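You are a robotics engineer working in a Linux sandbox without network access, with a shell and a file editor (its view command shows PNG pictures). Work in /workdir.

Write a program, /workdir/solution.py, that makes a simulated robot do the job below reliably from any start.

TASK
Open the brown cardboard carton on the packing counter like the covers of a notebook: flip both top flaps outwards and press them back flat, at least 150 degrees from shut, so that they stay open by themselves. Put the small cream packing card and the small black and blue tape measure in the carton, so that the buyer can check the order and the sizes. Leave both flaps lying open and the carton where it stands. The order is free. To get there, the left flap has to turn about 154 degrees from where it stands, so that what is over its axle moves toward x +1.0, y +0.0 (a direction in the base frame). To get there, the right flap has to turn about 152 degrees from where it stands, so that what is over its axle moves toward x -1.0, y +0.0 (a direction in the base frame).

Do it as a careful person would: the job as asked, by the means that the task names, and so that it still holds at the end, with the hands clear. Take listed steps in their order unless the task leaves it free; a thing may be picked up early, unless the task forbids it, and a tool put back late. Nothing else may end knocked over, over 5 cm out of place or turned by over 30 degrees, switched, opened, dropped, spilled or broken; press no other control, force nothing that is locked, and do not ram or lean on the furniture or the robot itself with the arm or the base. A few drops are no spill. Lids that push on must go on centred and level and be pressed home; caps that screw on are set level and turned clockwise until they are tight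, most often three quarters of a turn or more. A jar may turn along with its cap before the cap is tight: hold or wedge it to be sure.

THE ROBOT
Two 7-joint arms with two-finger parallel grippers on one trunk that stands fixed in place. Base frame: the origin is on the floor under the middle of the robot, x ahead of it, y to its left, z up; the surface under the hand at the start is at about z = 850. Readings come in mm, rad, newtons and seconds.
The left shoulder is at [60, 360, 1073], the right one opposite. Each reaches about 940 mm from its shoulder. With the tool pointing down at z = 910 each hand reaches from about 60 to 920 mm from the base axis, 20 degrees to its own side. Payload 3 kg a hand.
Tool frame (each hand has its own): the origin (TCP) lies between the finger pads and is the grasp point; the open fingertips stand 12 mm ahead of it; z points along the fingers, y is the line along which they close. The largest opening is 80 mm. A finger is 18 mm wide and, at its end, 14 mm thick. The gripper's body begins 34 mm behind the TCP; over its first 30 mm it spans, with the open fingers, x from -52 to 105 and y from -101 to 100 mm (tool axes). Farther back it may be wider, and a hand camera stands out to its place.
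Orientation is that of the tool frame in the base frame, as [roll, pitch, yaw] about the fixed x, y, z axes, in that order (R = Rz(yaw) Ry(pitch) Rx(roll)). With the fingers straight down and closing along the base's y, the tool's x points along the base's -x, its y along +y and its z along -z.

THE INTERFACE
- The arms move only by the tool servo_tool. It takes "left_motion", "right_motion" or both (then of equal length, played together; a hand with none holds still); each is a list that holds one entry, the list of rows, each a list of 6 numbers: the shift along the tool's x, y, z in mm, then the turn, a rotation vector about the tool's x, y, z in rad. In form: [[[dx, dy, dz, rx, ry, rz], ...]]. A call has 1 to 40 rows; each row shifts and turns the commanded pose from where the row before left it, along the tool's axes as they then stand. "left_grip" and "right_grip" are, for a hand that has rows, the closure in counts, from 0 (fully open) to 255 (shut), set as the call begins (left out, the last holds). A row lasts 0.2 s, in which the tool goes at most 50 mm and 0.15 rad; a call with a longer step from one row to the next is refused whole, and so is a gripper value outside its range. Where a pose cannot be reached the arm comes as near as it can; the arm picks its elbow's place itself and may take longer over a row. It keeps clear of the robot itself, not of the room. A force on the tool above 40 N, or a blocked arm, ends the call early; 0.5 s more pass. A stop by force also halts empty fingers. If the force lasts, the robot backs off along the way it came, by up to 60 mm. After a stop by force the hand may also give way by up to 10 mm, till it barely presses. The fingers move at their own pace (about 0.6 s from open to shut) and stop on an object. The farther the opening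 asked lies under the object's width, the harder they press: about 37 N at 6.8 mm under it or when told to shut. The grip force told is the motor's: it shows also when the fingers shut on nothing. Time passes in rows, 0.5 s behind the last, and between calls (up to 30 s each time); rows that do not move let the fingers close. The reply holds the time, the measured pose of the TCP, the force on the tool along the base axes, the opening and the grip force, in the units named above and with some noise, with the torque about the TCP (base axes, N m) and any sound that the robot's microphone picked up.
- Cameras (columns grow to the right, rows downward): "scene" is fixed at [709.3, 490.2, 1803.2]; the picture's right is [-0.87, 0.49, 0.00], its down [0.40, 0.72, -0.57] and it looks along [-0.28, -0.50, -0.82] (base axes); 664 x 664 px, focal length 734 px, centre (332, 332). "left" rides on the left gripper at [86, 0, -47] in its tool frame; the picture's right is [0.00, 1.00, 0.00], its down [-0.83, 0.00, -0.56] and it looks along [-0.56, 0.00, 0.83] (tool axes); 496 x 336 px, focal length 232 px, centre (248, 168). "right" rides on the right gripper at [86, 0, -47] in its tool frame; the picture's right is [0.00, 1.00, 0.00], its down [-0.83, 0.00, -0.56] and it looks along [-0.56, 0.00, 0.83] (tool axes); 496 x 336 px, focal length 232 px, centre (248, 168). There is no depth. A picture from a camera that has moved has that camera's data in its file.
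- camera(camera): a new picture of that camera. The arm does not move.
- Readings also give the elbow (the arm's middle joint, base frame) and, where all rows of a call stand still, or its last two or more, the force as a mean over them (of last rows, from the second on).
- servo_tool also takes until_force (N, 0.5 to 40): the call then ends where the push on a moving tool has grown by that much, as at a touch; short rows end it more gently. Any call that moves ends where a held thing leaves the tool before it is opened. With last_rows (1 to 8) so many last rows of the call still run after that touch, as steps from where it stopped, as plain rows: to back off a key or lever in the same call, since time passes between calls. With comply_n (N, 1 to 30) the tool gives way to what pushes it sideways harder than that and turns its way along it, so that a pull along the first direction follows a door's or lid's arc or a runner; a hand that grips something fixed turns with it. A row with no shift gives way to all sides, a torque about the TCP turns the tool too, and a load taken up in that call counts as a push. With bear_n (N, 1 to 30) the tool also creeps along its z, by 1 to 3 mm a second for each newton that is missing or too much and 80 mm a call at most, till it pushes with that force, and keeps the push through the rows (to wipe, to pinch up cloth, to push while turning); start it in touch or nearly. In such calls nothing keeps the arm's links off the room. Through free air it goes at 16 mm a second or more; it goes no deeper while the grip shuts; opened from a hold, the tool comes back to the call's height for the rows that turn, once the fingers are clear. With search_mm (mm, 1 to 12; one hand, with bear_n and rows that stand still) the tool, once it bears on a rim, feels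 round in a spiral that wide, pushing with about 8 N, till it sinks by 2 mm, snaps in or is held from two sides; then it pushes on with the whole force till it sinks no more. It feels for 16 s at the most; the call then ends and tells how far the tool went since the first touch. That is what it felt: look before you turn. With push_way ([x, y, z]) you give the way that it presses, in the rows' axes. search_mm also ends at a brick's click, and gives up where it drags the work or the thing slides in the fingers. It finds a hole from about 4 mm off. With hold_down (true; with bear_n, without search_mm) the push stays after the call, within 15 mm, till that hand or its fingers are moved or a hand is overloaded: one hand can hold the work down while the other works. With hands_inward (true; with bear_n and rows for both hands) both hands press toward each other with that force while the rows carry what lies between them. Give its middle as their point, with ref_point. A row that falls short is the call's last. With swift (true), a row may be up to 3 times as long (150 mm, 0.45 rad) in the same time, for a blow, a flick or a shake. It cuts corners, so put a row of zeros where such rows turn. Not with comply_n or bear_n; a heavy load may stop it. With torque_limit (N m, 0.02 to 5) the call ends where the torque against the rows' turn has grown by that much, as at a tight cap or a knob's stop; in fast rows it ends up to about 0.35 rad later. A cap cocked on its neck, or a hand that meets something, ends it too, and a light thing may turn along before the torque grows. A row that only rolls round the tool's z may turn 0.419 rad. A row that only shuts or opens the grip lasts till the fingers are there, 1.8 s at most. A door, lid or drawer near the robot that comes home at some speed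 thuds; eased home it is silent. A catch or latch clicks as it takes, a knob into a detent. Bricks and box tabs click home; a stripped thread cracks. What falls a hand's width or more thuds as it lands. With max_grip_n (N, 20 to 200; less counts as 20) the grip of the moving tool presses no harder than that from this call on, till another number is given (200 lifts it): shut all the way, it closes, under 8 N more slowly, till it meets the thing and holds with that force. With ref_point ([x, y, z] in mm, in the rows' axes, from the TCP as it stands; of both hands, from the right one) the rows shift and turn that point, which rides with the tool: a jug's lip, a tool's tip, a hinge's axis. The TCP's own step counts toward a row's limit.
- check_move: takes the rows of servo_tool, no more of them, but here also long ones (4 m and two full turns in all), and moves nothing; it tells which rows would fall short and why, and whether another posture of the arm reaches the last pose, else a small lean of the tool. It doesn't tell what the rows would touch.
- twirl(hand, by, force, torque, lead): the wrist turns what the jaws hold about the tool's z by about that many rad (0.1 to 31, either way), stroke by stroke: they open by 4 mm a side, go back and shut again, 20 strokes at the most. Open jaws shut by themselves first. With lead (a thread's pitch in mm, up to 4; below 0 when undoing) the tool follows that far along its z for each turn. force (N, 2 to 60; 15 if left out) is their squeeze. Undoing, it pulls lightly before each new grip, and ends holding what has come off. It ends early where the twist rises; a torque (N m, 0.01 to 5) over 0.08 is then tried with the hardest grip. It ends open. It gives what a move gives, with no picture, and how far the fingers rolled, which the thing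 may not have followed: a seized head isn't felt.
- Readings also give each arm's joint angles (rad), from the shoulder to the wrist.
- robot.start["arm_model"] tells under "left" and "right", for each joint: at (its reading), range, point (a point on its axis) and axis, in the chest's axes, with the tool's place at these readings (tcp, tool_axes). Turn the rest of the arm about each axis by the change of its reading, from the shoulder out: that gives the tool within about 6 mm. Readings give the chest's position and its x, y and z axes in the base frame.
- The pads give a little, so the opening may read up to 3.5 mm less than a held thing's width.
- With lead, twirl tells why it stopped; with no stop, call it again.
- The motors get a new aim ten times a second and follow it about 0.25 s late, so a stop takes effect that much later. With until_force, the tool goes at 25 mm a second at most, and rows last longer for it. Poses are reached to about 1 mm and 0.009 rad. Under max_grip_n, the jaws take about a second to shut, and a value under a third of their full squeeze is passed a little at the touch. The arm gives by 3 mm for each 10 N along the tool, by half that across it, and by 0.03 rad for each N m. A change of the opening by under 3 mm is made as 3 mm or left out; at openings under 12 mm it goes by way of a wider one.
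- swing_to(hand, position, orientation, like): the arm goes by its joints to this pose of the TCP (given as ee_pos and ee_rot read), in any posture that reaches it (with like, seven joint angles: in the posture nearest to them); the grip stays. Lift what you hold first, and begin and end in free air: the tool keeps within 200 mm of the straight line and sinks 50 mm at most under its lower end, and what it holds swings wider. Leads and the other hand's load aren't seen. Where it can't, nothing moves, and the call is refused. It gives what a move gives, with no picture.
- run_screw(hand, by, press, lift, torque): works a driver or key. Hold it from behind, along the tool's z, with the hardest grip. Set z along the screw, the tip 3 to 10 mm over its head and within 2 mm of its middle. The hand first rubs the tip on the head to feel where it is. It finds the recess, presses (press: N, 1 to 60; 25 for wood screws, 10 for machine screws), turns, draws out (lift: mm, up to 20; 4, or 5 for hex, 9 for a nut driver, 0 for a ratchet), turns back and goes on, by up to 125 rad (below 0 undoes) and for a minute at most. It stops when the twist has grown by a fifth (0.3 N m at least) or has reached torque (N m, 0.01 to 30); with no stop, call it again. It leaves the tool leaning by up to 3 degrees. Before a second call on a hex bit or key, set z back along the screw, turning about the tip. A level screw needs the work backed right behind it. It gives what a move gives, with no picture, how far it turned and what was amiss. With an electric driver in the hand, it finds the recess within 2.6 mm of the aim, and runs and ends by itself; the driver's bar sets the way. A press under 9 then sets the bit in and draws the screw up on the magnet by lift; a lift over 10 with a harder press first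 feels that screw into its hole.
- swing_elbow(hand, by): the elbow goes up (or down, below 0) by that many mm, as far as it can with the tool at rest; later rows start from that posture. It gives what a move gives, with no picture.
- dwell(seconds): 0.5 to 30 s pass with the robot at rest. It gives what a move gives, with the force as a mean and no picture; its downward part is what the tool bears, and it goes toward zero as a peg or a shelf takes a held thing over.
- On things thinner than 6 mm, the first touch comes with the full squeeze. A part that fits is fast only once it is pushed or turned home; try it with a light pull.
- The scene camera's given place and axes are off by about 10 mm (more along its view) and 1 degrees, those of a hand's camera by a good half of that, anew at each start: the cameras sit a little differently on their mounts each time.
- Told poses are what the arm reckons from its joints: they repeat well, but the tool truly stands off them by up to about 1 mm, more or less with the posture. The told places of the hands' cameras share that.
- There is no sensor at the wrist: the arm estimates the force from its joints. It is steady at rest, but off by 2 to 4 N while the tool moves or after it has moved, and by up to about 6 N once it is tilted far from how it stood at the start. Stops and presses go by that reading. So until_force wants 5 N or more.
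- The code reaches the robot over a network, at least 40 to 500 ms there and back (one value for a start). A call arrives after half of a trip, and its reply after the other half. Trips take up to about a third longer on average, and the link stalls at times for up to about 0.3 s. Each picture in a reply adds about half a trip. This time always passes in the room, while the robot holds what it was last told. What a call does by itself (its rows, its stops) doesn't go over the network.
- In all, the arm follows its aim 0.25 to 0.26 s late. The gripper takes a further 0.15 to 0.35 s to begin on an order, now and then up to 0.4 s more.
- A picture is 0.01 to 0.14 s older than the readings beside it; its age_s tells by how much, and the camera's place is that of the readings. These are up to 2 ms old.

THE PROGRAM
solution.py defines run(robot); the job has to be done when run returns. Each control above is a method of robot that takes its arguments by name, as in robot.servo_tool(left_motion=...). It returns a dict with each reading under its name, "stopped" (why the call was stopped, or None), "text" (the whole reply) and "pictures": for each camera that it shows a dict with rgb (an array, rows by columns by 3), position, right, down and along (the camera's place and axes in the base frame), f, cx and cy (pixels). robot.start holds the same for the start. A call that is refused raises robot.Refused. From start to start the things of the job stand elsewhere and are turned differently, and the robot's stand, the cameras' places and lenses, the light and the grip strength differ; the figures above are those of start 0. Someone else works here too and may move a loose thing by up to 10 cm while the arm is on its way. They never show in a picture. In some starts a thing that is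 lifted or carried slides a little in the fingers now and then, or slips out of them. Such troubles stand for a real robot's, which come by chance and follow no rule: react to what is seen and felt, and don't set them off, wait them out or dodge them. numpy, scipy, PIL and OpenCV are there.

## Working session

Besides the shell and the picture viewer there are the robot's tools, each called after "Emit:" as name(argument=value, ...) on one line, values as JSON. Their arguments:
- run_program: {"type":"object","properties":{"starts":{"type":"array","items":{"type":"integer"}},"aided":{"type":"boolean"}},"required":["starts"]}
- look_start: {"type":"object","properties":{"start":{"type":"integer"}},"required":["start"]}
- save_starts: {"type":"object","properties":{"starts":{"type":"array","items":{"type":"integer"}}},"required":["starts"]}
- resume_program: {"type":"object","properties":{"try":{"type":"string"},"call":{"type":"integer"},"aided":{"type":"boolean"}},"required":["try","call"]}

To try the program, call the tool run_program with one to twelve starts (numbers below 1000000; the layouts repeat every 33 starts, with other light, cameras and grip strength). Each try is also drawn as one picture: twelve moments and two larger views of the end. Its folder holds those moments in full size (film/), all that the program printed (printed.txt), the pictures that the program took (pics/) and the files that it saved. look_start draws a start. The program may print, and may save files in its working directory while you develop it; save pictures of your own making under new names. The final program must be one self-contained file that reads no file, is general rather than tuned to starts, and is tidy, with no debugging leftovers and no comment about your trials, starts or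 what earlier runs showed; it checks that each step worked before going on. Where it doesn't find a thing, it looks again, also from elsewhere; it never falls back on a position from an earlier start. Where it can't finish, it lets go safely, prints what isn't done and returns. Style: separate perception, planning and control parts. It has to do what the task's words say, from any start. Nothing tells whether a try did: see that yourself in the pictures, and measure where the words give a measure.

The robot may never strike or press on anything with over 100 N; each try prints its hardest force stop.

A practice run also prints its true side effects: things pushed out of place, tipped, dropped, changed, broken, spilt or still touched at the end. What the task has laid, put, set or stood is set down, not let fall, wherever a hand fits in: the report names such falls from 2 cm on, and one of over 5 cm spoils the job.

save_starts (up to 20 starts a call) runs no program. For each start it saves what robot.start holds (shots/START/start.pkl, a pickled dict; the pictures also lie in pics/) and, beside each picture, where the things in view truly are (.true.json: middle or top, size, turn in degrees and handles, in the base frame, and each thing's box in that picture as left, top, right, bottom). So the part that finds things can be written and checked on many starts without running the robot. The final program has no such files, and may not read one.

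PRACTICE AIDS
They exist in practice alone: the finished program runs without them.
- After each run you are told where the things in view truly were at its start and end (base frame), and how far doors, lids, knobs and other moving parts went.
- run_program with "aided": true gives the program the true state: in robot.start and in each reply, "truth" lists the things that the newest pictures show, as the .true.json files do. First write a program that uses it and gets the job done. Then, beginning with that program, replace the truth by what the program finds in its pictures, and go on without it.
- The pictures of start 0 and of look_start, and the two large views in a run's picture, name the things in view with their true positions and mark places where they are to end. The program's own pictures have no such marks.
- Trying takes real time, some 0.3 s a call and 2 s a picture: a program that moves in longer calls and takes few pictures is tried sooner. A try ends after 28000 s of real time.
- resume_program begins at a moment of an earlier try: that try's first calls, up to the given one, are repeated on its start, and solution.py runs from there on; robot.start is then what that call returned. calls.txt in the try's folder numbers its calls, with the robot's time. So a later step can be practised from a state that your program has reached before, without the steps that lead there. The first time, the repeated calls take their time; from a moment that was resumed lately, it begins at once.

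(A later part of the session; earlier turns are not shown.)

Emit:
run_program(starts=[353,264,270,273,279,281,283,289,292,293,295])

```text
start 353: the program ran to its end; ended at 251 s after 156 calls; force stops 0; side effects: none; picture: runs/075_start353/film.png
truly, at the start (base frame, mm): left flap middle [727.0, -14.0, 952.0], turned to 10.8 degrees (shut 0.0, open 170.0); right flap middle [669.0, 95.0, 954.0], turned to 12.9 degrees (shut 0.0, open 170.0); packing card middle [610.0, -420.0, 850.0], turned -90.0 degrees; unsealed red-marked Brivenn t-shirt carton middle [698.0, 40.0, 895.0], turned 118.0 degrees; tape measure middle [807.0, 304.0, 883.0], turned -58.0 degrees; rubber stamp middle [780.0, -330.0, 889.0], turned -90.0 degrees; bagged t-shirt middle [695.0, 41.0, 917.0]; bagged t-shirt middle [698.0, 41.0, 892.0]
truly, at the end (base frame, mm): left flap middle [779.0, -115.0, 953.0], turned to 168.3 degrees (shut 0.0, open 170.0); right flap middle [617.0, 195.0, 954.0], turned to 166.8 degrees (shut 0.0, open 170.0); packing card middle [556.0, -45.0, 889.0], turned -62.0 degrees; unsealed red-marked Brivenn t-shirt carton middle [698.0, 41.0, 895.0], turned 118.0 degrees; tape measure middle [841.0, 116.0, 887.0], turned -64.0 degrees
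truly, parts that move: left flap turns from 0 (shut) to 170 (open) degrees: 10.8 at the start, 10.8 to 168.3 on the way, 168.3 at the end; right flap turns from 0 (shut) to 170 (open) degrees: 12.9 at the start, 0.5 to 166.8 on the way, 166.8 at the end; top packing counter drawer slides from 0 (shut) to 488 (open) mm: 0 at the start, 0 to 0 on the way, 0 at the end; cash box key turns from 0 (shut) to 90 (open) degrees: 0 at the start, 0 to 0 on the way, 0 at the end; iron heat dial turns from 0 (shut) to 270 (open) degrees: 0 at the start, 0 to 0 on the way, 0 at the end; cash box lid turns from 0 (shut) to 105 (open) degrees: -0 at the start, -0 to -0 on the way, -0 at the end
Done.

start 264: the program ran to its end; ended at 226 s after 129 calls; force stops 0; side effects: none; picture: runs/075_start264/film.png
truly, at the start (base frame, mm): left flap middle [582.0, 100.0, 952.0], turned to 10.8 degrees (shut 0.0, open 170.0); right flap middle [458.0, 100.0, 954.0], turned to 12.9 degrees (shut 0.0, open 170.0); packing card middle [410.0, -320.0, 850.0], turned -90.0 degrees; unsealed red-marked Brivenn t-shirt carton middle [520.0, 100.0, 895.0], turned -180.0 degrees; tape measure middle [413.0, 384.0, 883.0], turned -16.0 degrees; rubber stamp middle [580.0, -230.0, 889.0], turned -90.0 degrees; lid middle [800.0, 200.0, 1060.0], turned -90.0 degrees; bagged t-shirt middle [518.0, 98.0, 917.0]; bagged t-shirt middle [519.0, 101.0, 892.0]; ink pad middle [760.0, -220.0, 858.0], turned -90.0 degrees; bagged t-shirt middle [520.0, 103.0, 867.0]
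truly, at the end (base frame, mm): left flap middle [696.0, 101.0, 954.0], turned to 166.4 degrees (shut 0.0, open 170.0); right flap middle [346.0, 100.0, 953.0], turned to 167.3 degrees (shut 0.0, open 170.0); packing card middle [488.0, -65.0, 888.0], turned 0.0 degrees; unsealed red-marked Brivenn t-shirt carton middle [521.0, 101.0, 895.0], turned -180.0 degrees; tape measure middle [521.0, 264.0, 887.0], turned 0.0 degrees; rubber stamp middle [580.0, -230.0, 889.0], turned -90.0 degrees
truly, parts that move: left flap turns from 0 (shut) to 170 (open) degrees: 10.8 at the start, 2.8 to 166.4 on the way, 166.4 at the end; right flap turns from 0 (shut) to 170 (open) degrees: 12.9 at the start, 12.9 to 167.3 on the way, 167.3 at the end; cash box key turns from 0 (shut) to 90 (open) degrees: 0 at the start, 0 to 0 on the way, 0 at the end; cash box lid turns from 0 (shut) to 105 (open) degrees: -0 at the start, -0 to -0 on the way, -0 at the end; top packing counter drawer slides from 0 (shut) to 488 (open) mm: 0 at the start, 0 to 0 on the way, 0 at the end
Done.

start 270: the program ran to its end; ended at 246 s after 146 calls; force stops 0; side effects: none; picture: runs/075_start270/film.png
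truly, at the start (base frame, mm): left flap middle [645.0, 139.0, 952.0], turned to 10.8 degrees (shut 0.0, open 170.0); right flap middle [615.0, 19.0, 954.0], turned to 12.9 degrees (shut 0.0, open 170.0); packing card middle [510.0, -370.0, 850.0], turned -90.0 degrees; unsealed red-marked Brivenn t-shirt carton middle [630.0, 79.0, 895.0], turned -104.0 degrees; tape measure middle [634.0, 372.0, 883.0], turned 65.0 degrees; bagged t-shirt middle [632.0, 77.0, 917.0]; bagged t-shirt middle [629.0, 78.0, 892.0]; bagged t-shirt middle [627.0, 80.0, 867.0]; lid middle [900.0, 150.0, 1060.0], turned -90.0 degrees
truly, at the end (base frame, mm): left flap middle [672.0, 249.0, 955.0], turned to 166.0 degrees (shut 0.0, open 170.0); right flap middle [589.0, -90.0, 954.0], turned to 166.6 degrees (shut 0.0, open 170.0); packing card middle [774.0, 38.0, 890.0], turned -105.0 degrees; unsealed red-marked Brivenn t-shirt carton middle [630.0, 80.0, 895.0], turned -104.0 degrees; tape measure middle [531.0, 42.0, 944.0], turned 76.0 degrees; rubber stamp middle [680.0, -280.0, 889.0], turned -90.0 degrees
truly, parts that move: left flap turns from 0 (shut) to 170 (open) degrees: 10.8 at the start, 2.9 to 166 on the way, 166 at the end; right flap turns from 0 (shut) to 170 (open) degrees: 12.9 at the start, 12.9 to 166.6 on the way, 166.6 at the end; cash box key turns from 0 (shut) to 90 (open) degrees: 0 at the start, 0 to 0 on the way, 0 at the end; top packing counter drawer slides from 0 (shut) to 488 (open) mm: 0 at the start, 0 to 0 on the way, 0 at the end; iron heat dial turns from 0 (shut) to 270 (open) degrees: 0 at the start, 0 to 0 on the way, 0 at the end; cash box lid turns from 0 (shut) to 105 (open) degrees: -0 at the start, -0 to -0 on the way, -0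 at the end
put the tape measure in: it has slipped out of the fingers
put the tape measure in: it has slipped out of the fingers
Done.

start 273: the program ran to its end; ended at 260 s after 160 calls; force stops 0; side effects: none; picture: runs/075_start273/film.png
truly, at the start (base frame, mm): left flap middle [570.0, 160.0, 952.0], turned to 10.8 degrees (shut 0.0, open 170.0); right flap middle [452.0, 120.0, 954.0], turned to 12.9 degrees (shut 0.0, open 170.0); packing card middle [410.0, -270.0, 850.0], turned -90.0 degrees; unsealed red-marked Brivenn t-shirt carton middle [511.0, 140.0, 895.0], turned -161.0 degrees; tape measure middle [523.0, 477.0, 883.0], turned 178.0 degrees; rubber stamp middle [580.0, -180.0, 889.0], turned -90.0 degrees; bagged t-shirt middle [510.0, 137.0, 917.0]; bagged t-shirt middle [510.0, 140.0, 892.0]; ink pad middle [760.0, -170.0, 858.0], turned -90.0 degrees; bagged t-shirt middle [510.0, 143.0, 867.0]; lid middle [800.0, 250.0, 1060.0], turned -90.0 degrees; tape dispenser middle [810.0, 30.0, 886.0], turned -90.0 degrees; cash box key middle [656.0, -409.0, 886.0], turned to 0.0 degrees (shut 0.0, open 90.0)
truly, at the end (base frame, mm): left flap middle [678.0, 196.0, 954.0], turned to 166.9 degrees (shut 0.0, open 170.0); right flap middle [346.0, 85.0, 953.0], turned to 168.0 degrees (shut 0.0, open 170.0); packing card middle [590.0, -8.0, 889.0], turned 19.0 degrees; unsealed red-marked Brivenn t-shirt carton middle [512.0, 141.0, 895.0], turned -161.0 degrees; tape measure middle [460.0, 294.0, 887.0], turned -162.0 degrees; rubber stamp middle [580.0, -180.0, 889.0], turned -90.0 degrees
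truly, parts that move: left flap turns from 0 (shut) to 170 (open) degrees: 10.8 at the start, 2.7 to 166.9 on the way, 166.9 at the end; right flap turns from 0 (shut) to 170 (open) degrees: 12.9 at the start, 12.9 to 168 on the way, 168 at the end; cash box key turns from 0 (shut) to 90 (open) degrees: 0 at the start, 0 to 0 on the way, 0 at the end; cash box lid turns from 0 (shut) to 105 (open) degrees: -0 at the start, -0 to -0 on the way, -0 at the end; top packing counter drawer slides from 0 (shut) to 488 (open) mm: 0 at the start, 0 to 0 on the way, 0 at the end
put the tape measure in: it has slipped out of the fingers
put the card in: the card is not where it was
Done.

start 279: the program ran to its end; ended at 280 s after 188 calls; force stops 0; side effects: none; picture: runs/075_start279/film.png
truly, at the start (base frame, mm): left flap middle [532.0, -50.0, 952.0], turned to 10.8 degrees (shut 0.0, open 170.0); right flap middle [408.0, -50.0, 954.0], turned to 12.9 degrees (shut 0.0, open 170.0); packing card middle [360.0, -470.0, 850.0], turned -90.0 degrees; unsealed red-marked Brivenn t-shirt carton middle [470.0, -50.0, 895.0], turned -180.0 degrees; tape measure middle [401.0, 195.0, 883.0], turned -120.0 degrees; lid middle [750.0, 50.0, 1060.0], turned -90.0 degrees; water bottle middle [750.0, 50.0, 956.0], turned -90.0 degrees; rubber stamp middle [530.0, -380.0, 889.0], turned -90.0 degrees; tumbler middle [750.0, 170.0, 896.0], turned -90.0 degrees; ink pad middle [710.0, -370.0, 858.0], turned -90.0 degrees; bagged t-shirt middle [468.0, -52.0, 917.0]; iron plug middle [835.0, 390.0, 1050.0], turned -90.0 degrees; tape dispenser middle [760.0, -170.0, 886.0], turned -90.0 degrees; bagged t-shirt middle [469.0, -49.0, 892.0];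 pen pot middle [760.0, 310.0, 899.0], turned -90.0 degrees; cash box lid middle [691.0, -610.0, 913.0], turned to -0.0 degrees (shut 0.0, open 105.0)
truly, at the end (base frame, mm): left flap middle [644.0, -53.0, 952.0], turned to 168.7 degrees (shut 0.0, open 170.0); right flap middle [294.0, -48.0, 955.0], turned to 165.9 degrees (shut 0.0, open 170.0); packing card middle [441.0, -215.0, 888.0], turned -1.0 degrees; unsealed red-marked Brivenn t-shirt carton middle [469.0, -50.0, 895.0], turned 179.0 degrees; tape measure middle [470.0, 111.0, 887.0], turned 180.0 degrees; rubber stamp middle [530.0, -380.0, 889.0], turned -90.0 degrees
truly, parts that move: left flap turns from 0 (shut) to 170 (open) degrees: 10.8 at the start, 10.8 to 168.7 on the way, 168.7 at the end; right flap turns from 0 (shut) to 170 (open) degrees: 12.9 at the start, -0 to 165.9 on the way, 165.9 at the end; cash box lid turns from 0 (shut) to 105 (open) degrees: -0 at the start, -0 to -0 on the way, -0 at the end; cash box key turns from 0 (shut) to 90 (open) degrees: 0 at the start, 0 to 0 on the way, 0 at the end; iron heat dial turns from 0 (shut) to 270 (open) degrees: 0 at the start, 0 to 0 on the way, 0 at the end; top packing counter drawer slides from 0 (shut) to 488 (open) mm: 0 at the start, 0 to 0 on the way, 0 at the end
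put the tape measure in: there is no room for the hand, or no arm reaches
Done.

start 281: the program ran to its end; ended at 230 s after 140 calls; force stops 0; side effects: none; picture: runs/075_start281/film.png
truly, at the start (base frame, mm): left flap middle [635.0, 102.0, 952.0], turned to 10.8 degrees (shut 0.0, open 170.0); right flap middle [591.0, -14.0, 954.0], turned to 12.9 degrees (shut 0.0, open 170.0); packing card middle [510.0, -420.0, 850.0], turned -90.0 degrees; unsealed red-marked Brivenn t-shirt carton middle [613.0, 44.0, 895.0], turned -110.0 degrees; tape measure middle [602.0, 289.0, 883.0], turned -87.0 degrees; lid middle [900.0, 100.0, 1060.0], turned -90.0 degrees; bagged t-shirt middle [614.0, 42.0, 917.0]; water bottle middle [900.0, 100.0, 956.0], turned -90.0 degrees; tumbler middle [900.0, 220.0, 896.0], turned -90.0 degrees; pen pot middle [910.0, 360.0, 899.0], turned -90.0 degrees; iron plug middle [985.0, 440.0, 1050.0], turned -90.0 degrees; rubber stamp middle [680.0, -330.0, 889.0], turned -90.0 degrees
truly, at the end (base frame, mm): left flap middle [670.0, 207.0, 955.0], turned to 166.2 degrees (shut 0.0, open 170.0); right flap middle [553.0, -122.0, 954.0], turned to 167.1 degrees (shut 0.0, open 170.0); packing card middle [475.0, 100.0, 890.0], turned 70.0 degrees; unsealed red-marked Brivenn t-shirt carton middle [612.0, 43.0, 895.0], turned -110.0 degrees; tape measure middle [764.0, -13.0, 887.0], turned -109.0 degrees
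truly, parts that move: left flap turns from 0 (shut) to 170 (open) degrees: 10.8 at the start, 2.2 to 166.2 on the way, 166.2 at the end; right flap turns from 0 (shut) to 170 (open) degrees: 12.9 at the start, 12.9 to 167.1 on the way, 167.1 at the end; cash box key turns from 0 (shut) to 90 (open) degrees: 0 at the start, 0 to 0 on the way, 0 at the end; top packing counter drawer slides from 0 (shut) to 488 (open) mm: 0 at the start, 0 to 0 on the way, 0 at the end; iron heat dial turns from 0 (shut) to 270 (open) degrees: 0 at the start, 0 to 0 on the way, 0 at the end; cash box lid turns from 0 (shut) to 105 (open) degrees: -0 at the start, -0 to -0 on the way, -0 at the end
Done.

start 283: the program ran to its end; ended at 208 s after 117 calls; force stops 0; side effects: none; picture: runs/075_start283/film.png
truly, at the start (base frame, mm): left flap middle [754.0, 123.0, 952.0], turned to 10.8 degrees (shut 0.0, open 170.0); right flap middle [633.0, 95.0, 954.0], turned to 12.9 degrees (shut 0.0, open 170.0); packing card middle [560.0, -320.0, 850.0], turned -90.0 degrees; unsealed red-marked Brivenn t-shirt carton middle [694.0, 109.0, 895.0], turned -167.0 degrees; tape measure middle [519.0, 441.0, 883.0], turned -16.0 degrees; bagged t-shirt middle [693.0, 107.0, 917.0]; bagged t-shirt middle [693.0, 109.0, 892.0]
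truly, at the end (base frame, mm): left flap middle [862.0, 152.0, 952.0], turned to 169.3 degrees (shut 0.0, open 170.0); right flap middle [523.0, 66.0, 956.0], turned to 165.2 degrees (shut 0.0, open 170.0); packing card middle [735.0, -50.0, 888.0], turned 14.0 degrees; unsealed red-marked Brivenn t-shirt carton middle [692.0, 109.0, 895.0], turned -166.0 degrees; tape measure middle [651.0, 265.0, 887.0], turned 15.0 degrees
truly, parts that move: left flap turns from 0 (shut) to 170 (open) degrees: 10.8 at the start, 10.8 to 169.3 on the way, 169.3 at the end; right flap turns from 0 (shut) to 170 (open) degrees: 12.9 at the start, -0 to 165.2 on the way, 165.2 at the end; top packing counter drawer slides from 0 (shut) to 488 (open) mm: 0 at the start, 0 to 0 on the way, 0 at the end; cash box key turns from 0 (shut) to 90 (open) degrees: 0 at the start, 0 to 0 on the way, 0 at the end; cash box lid turns from 0 (shut) to 105 (open) degrees: -0 at the start, -0 to -0 on the way, -0 at the end
Done.

start 289: the program ran to its end; ended at 224 s after 120 calls; force stops 0; side effects: none; picture: runs/075_start289/film.png
truly, at the start (base frame, mm): left flap middle [723.0, 22.0, 952.0], turned to 10.8 degrees (shut 0.0, open 170.0); right flap middle [689.0, -98.0, 954.0], turned to 12.9 degrees (shut 0.0, open 170.0); packing card middle [610.0, -420.0, 850.0], turned -90.0 degrees; unsealed red-marked Brivenn t-shirt carton middle [706.0, -38.0, 895.0], turned -106.0 degrees; tape measure middle [812.0, 323.0, 883.0], turned 135.0 degrees; bagged t-shirt middle [707.0, -40.0, 917.0]; bagged t-shirt middle [705.0, -38.0, 892.0]; rubber stamp middle [780.0, -330.0, 889.0], turned -90.0 degrees; bagged t-shirt middle [703.0, -37.0, 867.0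]
truly, at the end (base frame, mm): left flap middle [755.0, 133.0, 954.0], turned to 166.9 degrees (shut 0.0, open 170.0); right flap middle [657.0, -203.0, 952.0], turned to 168.7 degrees (shut 0.0, open 170.0); packing card middle [839.0, -109.0, 890.0], turned -107.0 degrees; unsealed red-marked Brivenn t-shirt carton middle [706.0, -35.0, 895.0], turned -106.0 degrees; tape measure middle [549.0, 11.0, 887.0], turned -106.0 degrees
truly, parts that move: left flap turns from 0 (shut) to 170 (open) degrees: 10.8 at the start, 2.9 to 166.9 on the way, 166.9 at the end; right flap turns from 0 (shut) to 170 (open) degrees: 12.9 at the start, 12.9 to 168.7 on the way, 168.7 at the end; top packing counter drawer slides from 0 (shut) to 488 (open) mm: 0 at the start, 0 to 0 on the way, 0 at the end; iron heat dial turns from 0 (shut) to 270 (open) degrees: 0 at the start, 0 to 0 on the way, 0 at the end; cash box key turns from 0 (shut) to 90 (open) degrees: 0 at the start, 0 to 0 on the way, 0 at the end; cash box lid turns from 0 (shut) to 105 (open) degrees: -0 at the start, -0 to -0 on the way, -0 at the end
Done.

start 292: the program ran to its end; ended at 250 s after 136 calls; force stops 0; side effects: none; picture: runs/075_start292/film.png
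truly, at the start (base frame, mm): left flap middle [630.0, 235.0, 952.0], turned to 10.8 degrees (shut 0.0, open 170.0); right flap middle [535.0, 155.0, 954.0], turned to 12.9 degrees (shut 0.0, open 170.0); packing card middle [460.0, -270.0, 850.0], turned -90.0 degrees; unsealed red-marked Brivenn t-shirt carton middle [583.0, 195.0, 895.0], turned -140.0 degrees; tape measure middle [453.0, 482.0, 883.0], turned -164.0 degrees; bagged t-shirt middle [583.0, 192.0, 917.0]; bagged t-shirt middle [582.0, 195.0, 892.0]; bagged t-shirt middle [581.0, 198.0, 867.0]; rubber stamp middle [630.0, -180.0, 889.0], turned -90.0 degrees
truly, at the end (base frame, mm): left flap middle [717.0, 307.0, 955.0], turned to 166.2 degrees (shut 0.0, open 170.0); right flap middle [448.0, 83.0, 952.0], turned to 168.4 degrees (shut 0.0, open 170.0); packing card middle [684.0, 64.0, 888.0], turned 40.0 degrees; unsealed red-marked Brivenn t-shirt carton middle [583.0, 195.0, 895.0], turned -140.0 degrees; tape measure middle [478.0, 319.0, 887.0], turned -140.0 degrees; rubber stamp middle [630.0, -180.0, 889.0], turned -90.0 degrees
truly, parts that move: left flap turns from 0 (shut) to 170 (open) degrees: 10.8 at the start, 3 to 166.2 on the way, 166.2 at the end; right flap turns from 0 (shut) to 170 (open) degrees: 12.9 at the start, 12.9 to 168.4 on the way, 168.4 at the end; cash box key turns from 0 (shut) to 90 (open) degrees: 0 at the start, 0 to 0 on the way, 0 at the end; cash box lid turns from 0 (shut) to 105 (open) degrees: -0 at the start, -0 to -0 on the way, -0 at the end; top packing counter drawer slides from 0 (shut) to 488 (open) mm: 0 at the start, 0 to 0 on the way, 0 at the end
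Done.

start 293: the program ran to its end; ended at 252 s after 140 calls; force stops 0; side effects: none; picture: runs/075_start293/film.png
truly, at the start (base frame, mm): left flap middle [510.0, 8.0, 952.0], turned to 10.8 degrees (shut 0.0, open 170.0); right flap middle [387.0, 22.0, 954.0], turned to 12.9 degrees (shut 0.0, open 170.0); packing card middle [360.0, -370.0, 850.0], turned -90.0 degrees; unsealed red-marked Brivenn t-shirt carton middle [449.0, 15.0, 895.0], turned 173.0 degrees; tape measure middle [650.0, 269.0, 883.0], turned 29.0 degrees; lid middle [750.0, 150.0, 1060.0], turned -90.0 degrees; rubber stamp middle [530.0, -280.0, 889.0], turned -90.0 degrees; ink pad middle [710.0, -270.0, 858.0], turned -90.0 degrees; water bottle middle [750.0, 150.0, 956.0], turned -90.0 degrees; bagged t-shirt middle [447.0, 13.0, 917.0]; iron plug middle [835.0, 490.0, 1050.0], turned -90.0 degrees; bagged t-shirt middle [448.0, 16.0, 892.0]; tumbler middle [750.0, 270.0, 896.0], turned -90.0 degrees; cash box lid middle [691.0, -510.0, 913.0], turned to -0.0 degrees (shut 0.0, open 105.0); cash box key middle [606.0, -509.0, 886.0], turned to 0.0 degrees (shut 0.0, open 90.0); tape dispenser middle [760.0, -70.0, 886.0], turned -90.0 degrees
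truly, at the end (base frame, mm): left flap middle [623.0, -7.0, 956.0], turned to 165.1 degrees (shut 0.0, open 170.0); right flap middle [276.0, 37.0, 953.0], turned to 168.0 degrees (shut 0.0, open 170.0); packing card middle [469.0, 178.0, 888.0], turned 173.0 degrees; unsealed red-marked Brivenn t-shirt carton middle [450.0, 15.0, 895.0], turned 173.0 degrees; tape measure middle [428.0, -147.0, 887.0], turned 173.0 degrees; rubber stamp middle [530.0, -280.0, 889.0], turned -90.0 degrees
truly, parts that move: left flap turns from 0 (shut) to 170 (open) degrees: 10.8 at the start, 2.4 to 165.1 on the way, 165.1 at the end; right flap turns from 0 (shut) to 170 (open) degrees: 12.9 at the start, 12.9 to 168 on the way, 168 at the end; cash box lid turns from 0 (shut) to 105 (open) degrees: -0 at the start, -0 to -0 on the way, -0 at the end; cash box key turns from 0 (shut) to 90 (open) degrees: 0 at the start, 0 to 0 on the way, 0 at the end; top packing counter drawer slides from 0 (shut) to 488 (open) mm: 0 at the start, 0 to 0 on the way, 0 at the end
Done.

start 295: the program ran to its end; ended at 219 s after 138 calls; force stops 0; side effects: none; picture: runs/075_start295/film.png
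truly, at the start (base frame, mm): left flap middle [539.0, 109.0, 952.0], turned to 10.8 degrees (shut 0.0, open 170.0); right flap middle [457.0, 202.0, 954.0], turned to 12.9 degrees (shut 0.0, open 170.0); packing card middle [410.0, -270.0, 850.0], turned -90.0 degrees; unsealed red-marked Brivenn t-shirt carton middle [498.0, 155.0, 895.0], turned 131.0 degrees; tape measure middle [475.0, 489.0, 883.0], turned -156.0 degrees; lid middle [800.0, 250.0, 1060.0], turned -90.0 degrees; rubber stamp middle [580.0, -180.0, 889.0], turned -90.0 degrees; bagged t-shirt middle [495.0, 155.0, 917.0]; iron plug middle [885.0, 590.0, 1050.0], turned -90.0 degrees
truly, at the end (base frame, mm): left flap middle [613.0, 22.0, 953.0], turned to 167.5 degrees (shut 0.0, open 170.0); right flap middle [385.0, 287.0, 955.0], turned to 165.3 degrees (shut 0.0, open 170.0); packing card middle [370.0, 51.0, 888.0], turned -49.0 degrees; unsealed red-marked Brivenn t-shirt carton middle [499.0, 154.0, 895.0], turned 131.0 degrees; tape measure middle [622.0, 261.0, 887.0], turned 129.0 degrees
truly, parts that move: left flap turns from 0 (shut) to 170 (open) degrees: 10.8 at the start, 10.8 to 167.5 on the way, 167.5 at the end; right flap turns from 0 (shut) to 170 (open) degrees: 12.9 at the start, 0.3 to 165.3 on the way, 165.3 at the end; cash box key turns from 0 (shut) to 90 (open) degrees: 0 at the start, 0 to 0 on the way, 0 at the end; cash box lid turns from 0 (shut) to 105 (open) degrees: -0 at the start, -0 to -0 on the way, -0 at the end; top packing counter drawer slides from 0 (shut) to 488 (open) mm: 0 at the start, 0 to 0 on the way, 0 at the end
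Done.
```

```bash
cd /workdir; python3 dev/scan.py 075; awk '/check/{c++; if(c<=3)print; next}{if(c>3)print "      ...",c,"checks"; c=0; print}' runs/075_start279/log.txt | grep -v "find_\(card\|bottle\|carton\)" | awk '/put_tape/{p=1}/put_card/{exit}p{print}' | cut -c1-165 | head -70
```

```text
075_start264 L0 F-1l c36 r40 | F1r c33 r40 | Tl c112 r10 | Cr c138 r6
075_start270 L6 F-1l c65 r40 | Tl c337 r40!it has slipped out of the fi | Tl c325 r39!it has slipped out of the fi | Tl c310 r36 | F1l c32 r25 | Cr c196 r6
075_start273 L9 F-1l c41 r40 | F1l c32 r40 | Tl c78 r10!it has slipped out of the fi | Tl c76 r10 | Cr c76 r9!the card is not where it was | Cr c147 r6 sw1
075_start279 L15 F1l c33 r40 | Tr c359 r6 chk16!there is no room for the han | Tl c361 r8 | F-1r c56 r23 | Tl c93 r10 | Cr c123 r5
075_start281 L17 F-1r c65 r40 | Tl c317 r40 | F1l c21 r22 | Tr c123 r10 | Cr c162 r9
075_start283 L19 F1l c41 r34 | F-1l c92 r40 | Tl c123 r10 | Cr c138 r6
075_start289 L25 F-1r c61 r40 | F1l c38 r40 | Tl c211 r10 | Cr c317 r9 tw=2.7
075_start292 L28 Bl c3 r40 | F-1l c47 r40 | F1l c25 r40 | Tl c131 r10 | Cr c219 r9 sw1
075_start293 L29 F-1l c38 r40 | Tl c398 r18 | F1r c48 r21 | Tr c95 r10 | Cr c107 r5 chk1
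075_start295 L31 F1r c12 r40 | Tl c332 r14 | F-1l c39 r21 | Tl c95 r10 | Cr c113 r7
075_start353 L23 F1r c34 r40 | Tl c408 r34 | F-1r c74 r21 | Tl c162 r7 | Cr c138 r6
put_tape
    plan right [408.9 208.4 981.4] z [-0.1, -0.18, -0.98] cost 359 room 6 open 54 3.9s
      #32  64.5 r 22 [408.5 207.7 980.3] F [-1.0, -1.3, 0.3] w 54.0 q [ 0.8  0.6  0.3  1.4 -0.2  1.3  0.1] ez 1289.0 
    [9] find_tape 1 [400.8 196.5 883.5] 61 True 0.2s
    plan right [413.4 218.8 966.5] z [-0.17, -0.3, -0.94] cost 344 room 7 open 54 2.0s
      #35  67.1 r 2 [413.4 218.8 968. ] F [-0.8, -1.1, 0.8] w 54.0 q [ 0.8  0.8  0.3  1.2 -0.2  1.6  0.1] ez 1244.0 
    [10] find_tape 1 [400.5 196.3 883.5] 60 True 0.2s
    plan right [413.2 218.6 966.5] z [-0.17, -0.3, -0.94] cost 344 room 7 open 54 2.4s
      #38  69.7 r 1 [413.5 218.7 965.3] F [0.1, -1.1, 0.6] w 54.0 q [ 0.8  0.8  0.3  1.2 -0.2  1.6  0.1] ez 1240.9 
      #39  73.3 r 5 [399.8 196.7 895.9] F [-0.1, -0.7, 1.8] w 54.0 q [ 0.8  0.7  0.3  1.4 -0.2  1.4  0.1] ez 1251.1 
    [11] find_tape 1 [401.  196.2 883.5] 60 True 0.1s
      #41  75.6 r 3 [399.5 196.  896.4] F [0.1, 0.0, 0.9] w 31.8 q [ 0.8  0.7  0.3  1.4 -0.2  1.4  0.1] ez 1252.0 
      #42  77.4 r 6 [413.9 219.1 965.3] F [-0.3, -2.3, -3.0] w 31.8 q [ 0.8  0.8  0.3  1.1 -0.2  1.6  0.1] ez 1240.1 
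      check row 1: the arm would meet the other arm; short by 113.0 mm and 0.0 rad; another posture of
      check row 1: the arm would meet the other arm; short by 113.0 mm and 0.0 rad; another posture of
      check row 1: the arm would meet the other arm; short by 113.0 mm and 0.0 rad; another posture of
      ... 16 checks
      #59  80.6 r 1 [400.2 195.9 967.1] F [1.2, -0.6, -2.2] w 31.8 q [ 0.8  0.7  0.3  1.4 -0.2  1.5  0.1] ez 1273.0 
      #60  82.0 r 3 [399.3 198.1 930.8] F [-0.3, -1.7, -1.8] w 31.8 q [ 0.8  0.7  0.3  1.4 -0.2  1.4  0.1] ez 1261.9 
      #61  86.8 r 21 [400.4 195.8 896.4] F [0.2, -1.3, -1.6] w 31.8 q [ 0.8  0.7  0.3  1.4 -0.2  1.4  0.1] ez 1252.0 stopped in row 21 (right hand): the force on the
      #62  88.4 r 3 [400.3 195.8 896.4] F [0.1, -1.2, 0.8] w 54.0 q [ 0.8  0.7  0.3  1.4 -0.2  1.4  0.1] ez 1252.0 
  SETBACK there is no room for the hand, or no arm reaches
      #63  90.5 r 7 [403.7 201.8 975.6] F [0.4, -0.6, -0.2] w 54.0 q [ 0.8  0.7  0.3  1.3 -0.2  1.5  0.1] ez 1268.0 
      #65  94.8 r 18 [ 390.8 -345.4 1295.6] F [-0.1, -0.1, -0.3] w 54.0 q [ 0.3 -0.6 -0.2  2.1 -0.   1.8 -0.8] ez 1377.0 
      #66  96.4 r 3 [ 390.7 -345.3 1295.6] F [0.0, -0.1, -0.4] w 0.0 q [ 0.3 -0.6 -0.2  2.1 -0.   1.8 -0.8] ez 1377.0 
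take_stock
    [13] find_tape 2 [400.8 194.4 883.5] 63 True 0.5s
put_tape
    plan left [412.4 217.3 966.5] z [-0.15, -0.31, -0.94] cost 359 room 9 open 54 3.5s
      #70 105.7 l 14 [411.9 217.6 966.4] F [-1.0, -1.8, -0.3] w 53.7 q [ 0.8 -0.4 -0.6  2.7  0.2  0.8 -1.9] ez 1394.2 
    [16] find_tape 1 [402.6 196.8 883.5] 61 True 0.0s
    plan left [415.1 219.2 966.5] z [-0.17, -0.3, -0.94] cost 361 room 8 open 54 1.9s
      #73 108.1 l 1 [415.2 219.2 966.6] F [-1.0, -2.7, -0.6] w 53.7 q [ 0.8 -0.3 -0.6  2.7  0.2  0.8 -2. ] ez 1394.1 
      #74 111.7 l 6 [403.  196.7 896. ] F [-1.1, -2.5, -1.3] w 53.7 q [ 0.9 -0.1 -0.6  2.7  0.5  0.6 -2.1] ez 1396.0 
    [17] find_tape 1 [397.4 198.  883.5] 51 True 0.1s
      #76 113.9 l 3 [403.  196.7 896.1] F [-1.0, -2.6, -0.9] w 31.8 q [ 0.9 -0.1 -0.6  2.7  0.5  0.6 -2.1] ez 1396.0 
      #77 115.7 l 6 [414.8 219.  966.3] F [-0.5, -2.2, -1.9] w 31.8 q [ 0.8 -0.3 -0.6  2.7  0.2  0.8 -1.9] ez 1393.0 
    plan left [ 529.5   34.  1045. ] z [0.0, -0.34, -0.94] cost 319 room 25 open 54 0.3s
      #79 119.8 l 17 [ 530.1   34.1 1045.5] F [-1.1, -0.1, -0.8] w 31.8 q [ 0.8  0.  -0.3  2.2  0.4  0.8 -1.3] ez 1386.9 
      #80 122.2 l 8 [ 529.1   33.4 1008.6] F [0.5, -1.5, -2.2] w 31.8 q [ 0.8  0.1 -0.3  2.2  0.5  0.7 -1.3] ez 1382.0 
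      #81 126.9 l 20 [529.1  34.4 974.3] F [-0.7, -2.7, -1.5] w 31.8 q [ 0.8  0.1 -0.3  2.2  0.6  0.7 -1.4] ez 1375.9 stopped in row 20 (left hand): the force on the
      #82 128.5 l 3 [529.2  34.3 974.3] F [-1.0, -2.7, 0.6] w 54.0 q [ 0.8  0.1 -0.3  2.2  0.6  0.7 -1.4] ez 1375.9 
      #83 130.1 l 5 [ 528.7   58.  1040.2] F [0.3, -2.7, 1.4] w 54.0 q [ 0.8 -0.  -0.3  2.2  0.4  0.8 -1.3] ez 1390.2 
    [18] find_tape 1 [529.2  36.6 962.5] 90 True 0.0s
      #86 133.8 l 14 [ 390.1  245.7 1295.1] F [-0.7, -0.4, 0.7] w 54.0 q [ 0.6 -0.6 -0.2  2.  -0.   1.7 -0.5] ez 1381.1 
      #87 135.4 l 3 [ 390.2  245.4 1294.9] F [-0.5, -0.5, 0.7] w 0.0 q [ 0.6 -0.6 -0.2  2.  -0.   1.7 -0.5] ez 1380.9 
take_stock
    [20] find_tape 2 [529.2  36.6 962.5] 90 True 0.5s
open_flap -1
    plan right [ 492.4 -120.2 1066. ] z [-0.5, -0.0, -0.87] cost 56 room 23 open 0 0.8s
      #91 140.0 r 14 [ 492.5 -120.  1065.6] F [-0.2, -0.8, 0.5] w 0.0 q [0.3 0.1 0.1 1.9 0.2 1.6 0.4] ez 1372.8 
    plan right [ 491.2 -119.8 1066. ] z [-0.5, -0.0, -0.87] cost 56 room 23 open 0 0.4s
      #94 141.3 r 1 [ 490.8 -120.4 1066.4] F [-0.4, -0.3, 0.8] w 0.0 q [0.3 0.1 0.1 1.9 0.2 1.6 0.4] ez 1375.1 
      #95 142.5 r 3 [ 489.5 -119.6  979. ] F [0.2, -0.7, 0.1] w 0.0 q [0.3 0.1 0.1 2.1 0.2 1.2 0.4] ez 1376.0 
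      #96 144.7 r 8 [ 490.6 -119.5  943.1] F [0.2, -1.1, 3.2] w 0.0 q [0.3 0.2 0.1 2.2 0.1 1.1 0.4] ez 1370.1 
      #97 145.9 r 3 [ 476.7 -119.7  943. ] F [4.6, -0.7, 2.3] w 0.0 q [0.3 0.1 0.1 2.2 0.2 1.1 0.4] ez 1373.7 
      #98 150.8 r 21 [ 298.1 -121.4  980.7] F [0.8, -1.8, 1.6] w 0.0 q [ 0.4 -0.1  0.2  2.4  0.4  1.5  0.4] ez 1395.0 
      #99 151.8 r 2 [ 294.2 -119.6  972. ] F [0.7, -1.7, 2.0] w 0.0 q [ 0.4 -0.1  0.2  2.4  0.4  1.5  0.4] ez 1394.0 
      #100 153.0 r 3 [ 293.8 -119.5 1062.2] F [0.4, -1.7, -0.1] w 0.0 q [ 0.4 -0.2  0.2  2.3  0.4  1.7  0.4] ez 1399.0 
      #102 156.5 r 14 [ 389.3 -346.8 1294.6] F [-0.2, -0.3, -0.9] w 0.0 q [ 0.4 -0.6 -0.2  2.1 -0.1  1.8 -0.8] ez 1373.9 
take_stock
    [25] find_tape 2 [526.6  33.3 962.5] 90 True 0.1s
put_tape
    plan left [ 542.2   33.4 1044.4] z [-0.21, -0.0, -0.98] cost 93 room 40 open 80 2.3s
      #106 162.5 l 14 [ 542.    33.3 1044.1] F [-1.1, -1.6, -0.5] w 79.5 q [0.6 0.2 0.  1.8 0.1 1.3 0.5] ez 1361.8 
    [28] find_tape 1 [525.4  31.  962.5] 90 True 0.0s
    plan left [ 541.    30.9 1044.4] z [-0.21, 0.0, -0.98] cost 93 room 40 open 80 2.6s
      #109 165.2 l 1 [ 539.9   31.3 1043.9] F [-0.8, -1.4, 0.8] w 79.5 q [0.6 0.2 0.  1.8 0.1 1.3 0.5] ez 1361.8 
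      #110 168.8 l 5 [525.9  31.  971.1] F [-1.6, -1.8, 0.7] w 79.5 q [0.6 0.3 0.  1.9 0.1 1.1 0.5] ez 1355.0 
    [29] find_tape 1 [525.9  32.3 962.5] 90 True 0.0s
```

```bash
cd /workdir; ls; ls dev dev/src dev/old; wc -l dev/src/*.py; cat dev/mk.sh
```

```text
dev
pics
runs
shots
solution.py
start0
dev:
a.png
b.png
debug.py
e1.py
e10.py
e11.py
e2.py
e3.py
e4.py
e5.py
e6.py
e7.py
e8.py
e9.py
fk.py
k1.py
kin.py
lib.py
ls.py
m0.png
m12.png
m24.png
m36.png
mk.sh
mx.sh
old
rp.py
scan.py
src
sub.py
summ.py
t1.py
t10.py
t11.py
t12.py
t13.py
t14.py
t15.py
t2.py
t20.py
t21.py
t22.py
t23.py
t24.py
t25.py
t26.py
t27.py
t28.py
t29.py
t3.py
t30.py
t31.py
t32.py
t33.py
t34.py
t35.py
t36.py
t37.py
t38.py
t39.py
t4.py
t40.py
t41.py
t42.py
t43.py
t44.py
t45.py
t46.py
t47.py
t48.py
t49.py
t5.py
t50.py
t51.py
t52.py
t53.py
t54.py
t55.py
t6.py
t7.py
t8.py
t9.py
toy
vis.py
x0.py
x1.py
xl.py

dev/old:
solution_059.py
solution_063.py
solution_067.py
src1
src_020
src_024
src_041
src_043
src_045
src_046
src_047
src_049
src_055
src_058
src_063

dev/src:
00_head.py
10_view.py
11_things.py
12_room.py
20_plan.py
30_control.py
40_job.py
  335 dev/src/00_head.py
  156 dev/src/10_view.py
  373 dev/src/11_things.py
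   97 dev/src/12_room.py
  566 dev/src/20_plan.py
  115 dev/src/30_control.py
  356 dev/src/40_job.py
 1998 total
cd /workdir; cat dev/src/*.py > solution.py; [ "$1" = clean ] || cat dev/debug.py >> solution.py; python3 -c "import ast;ast.parse(open('solution.py').read())"; wc -l solution.py
```

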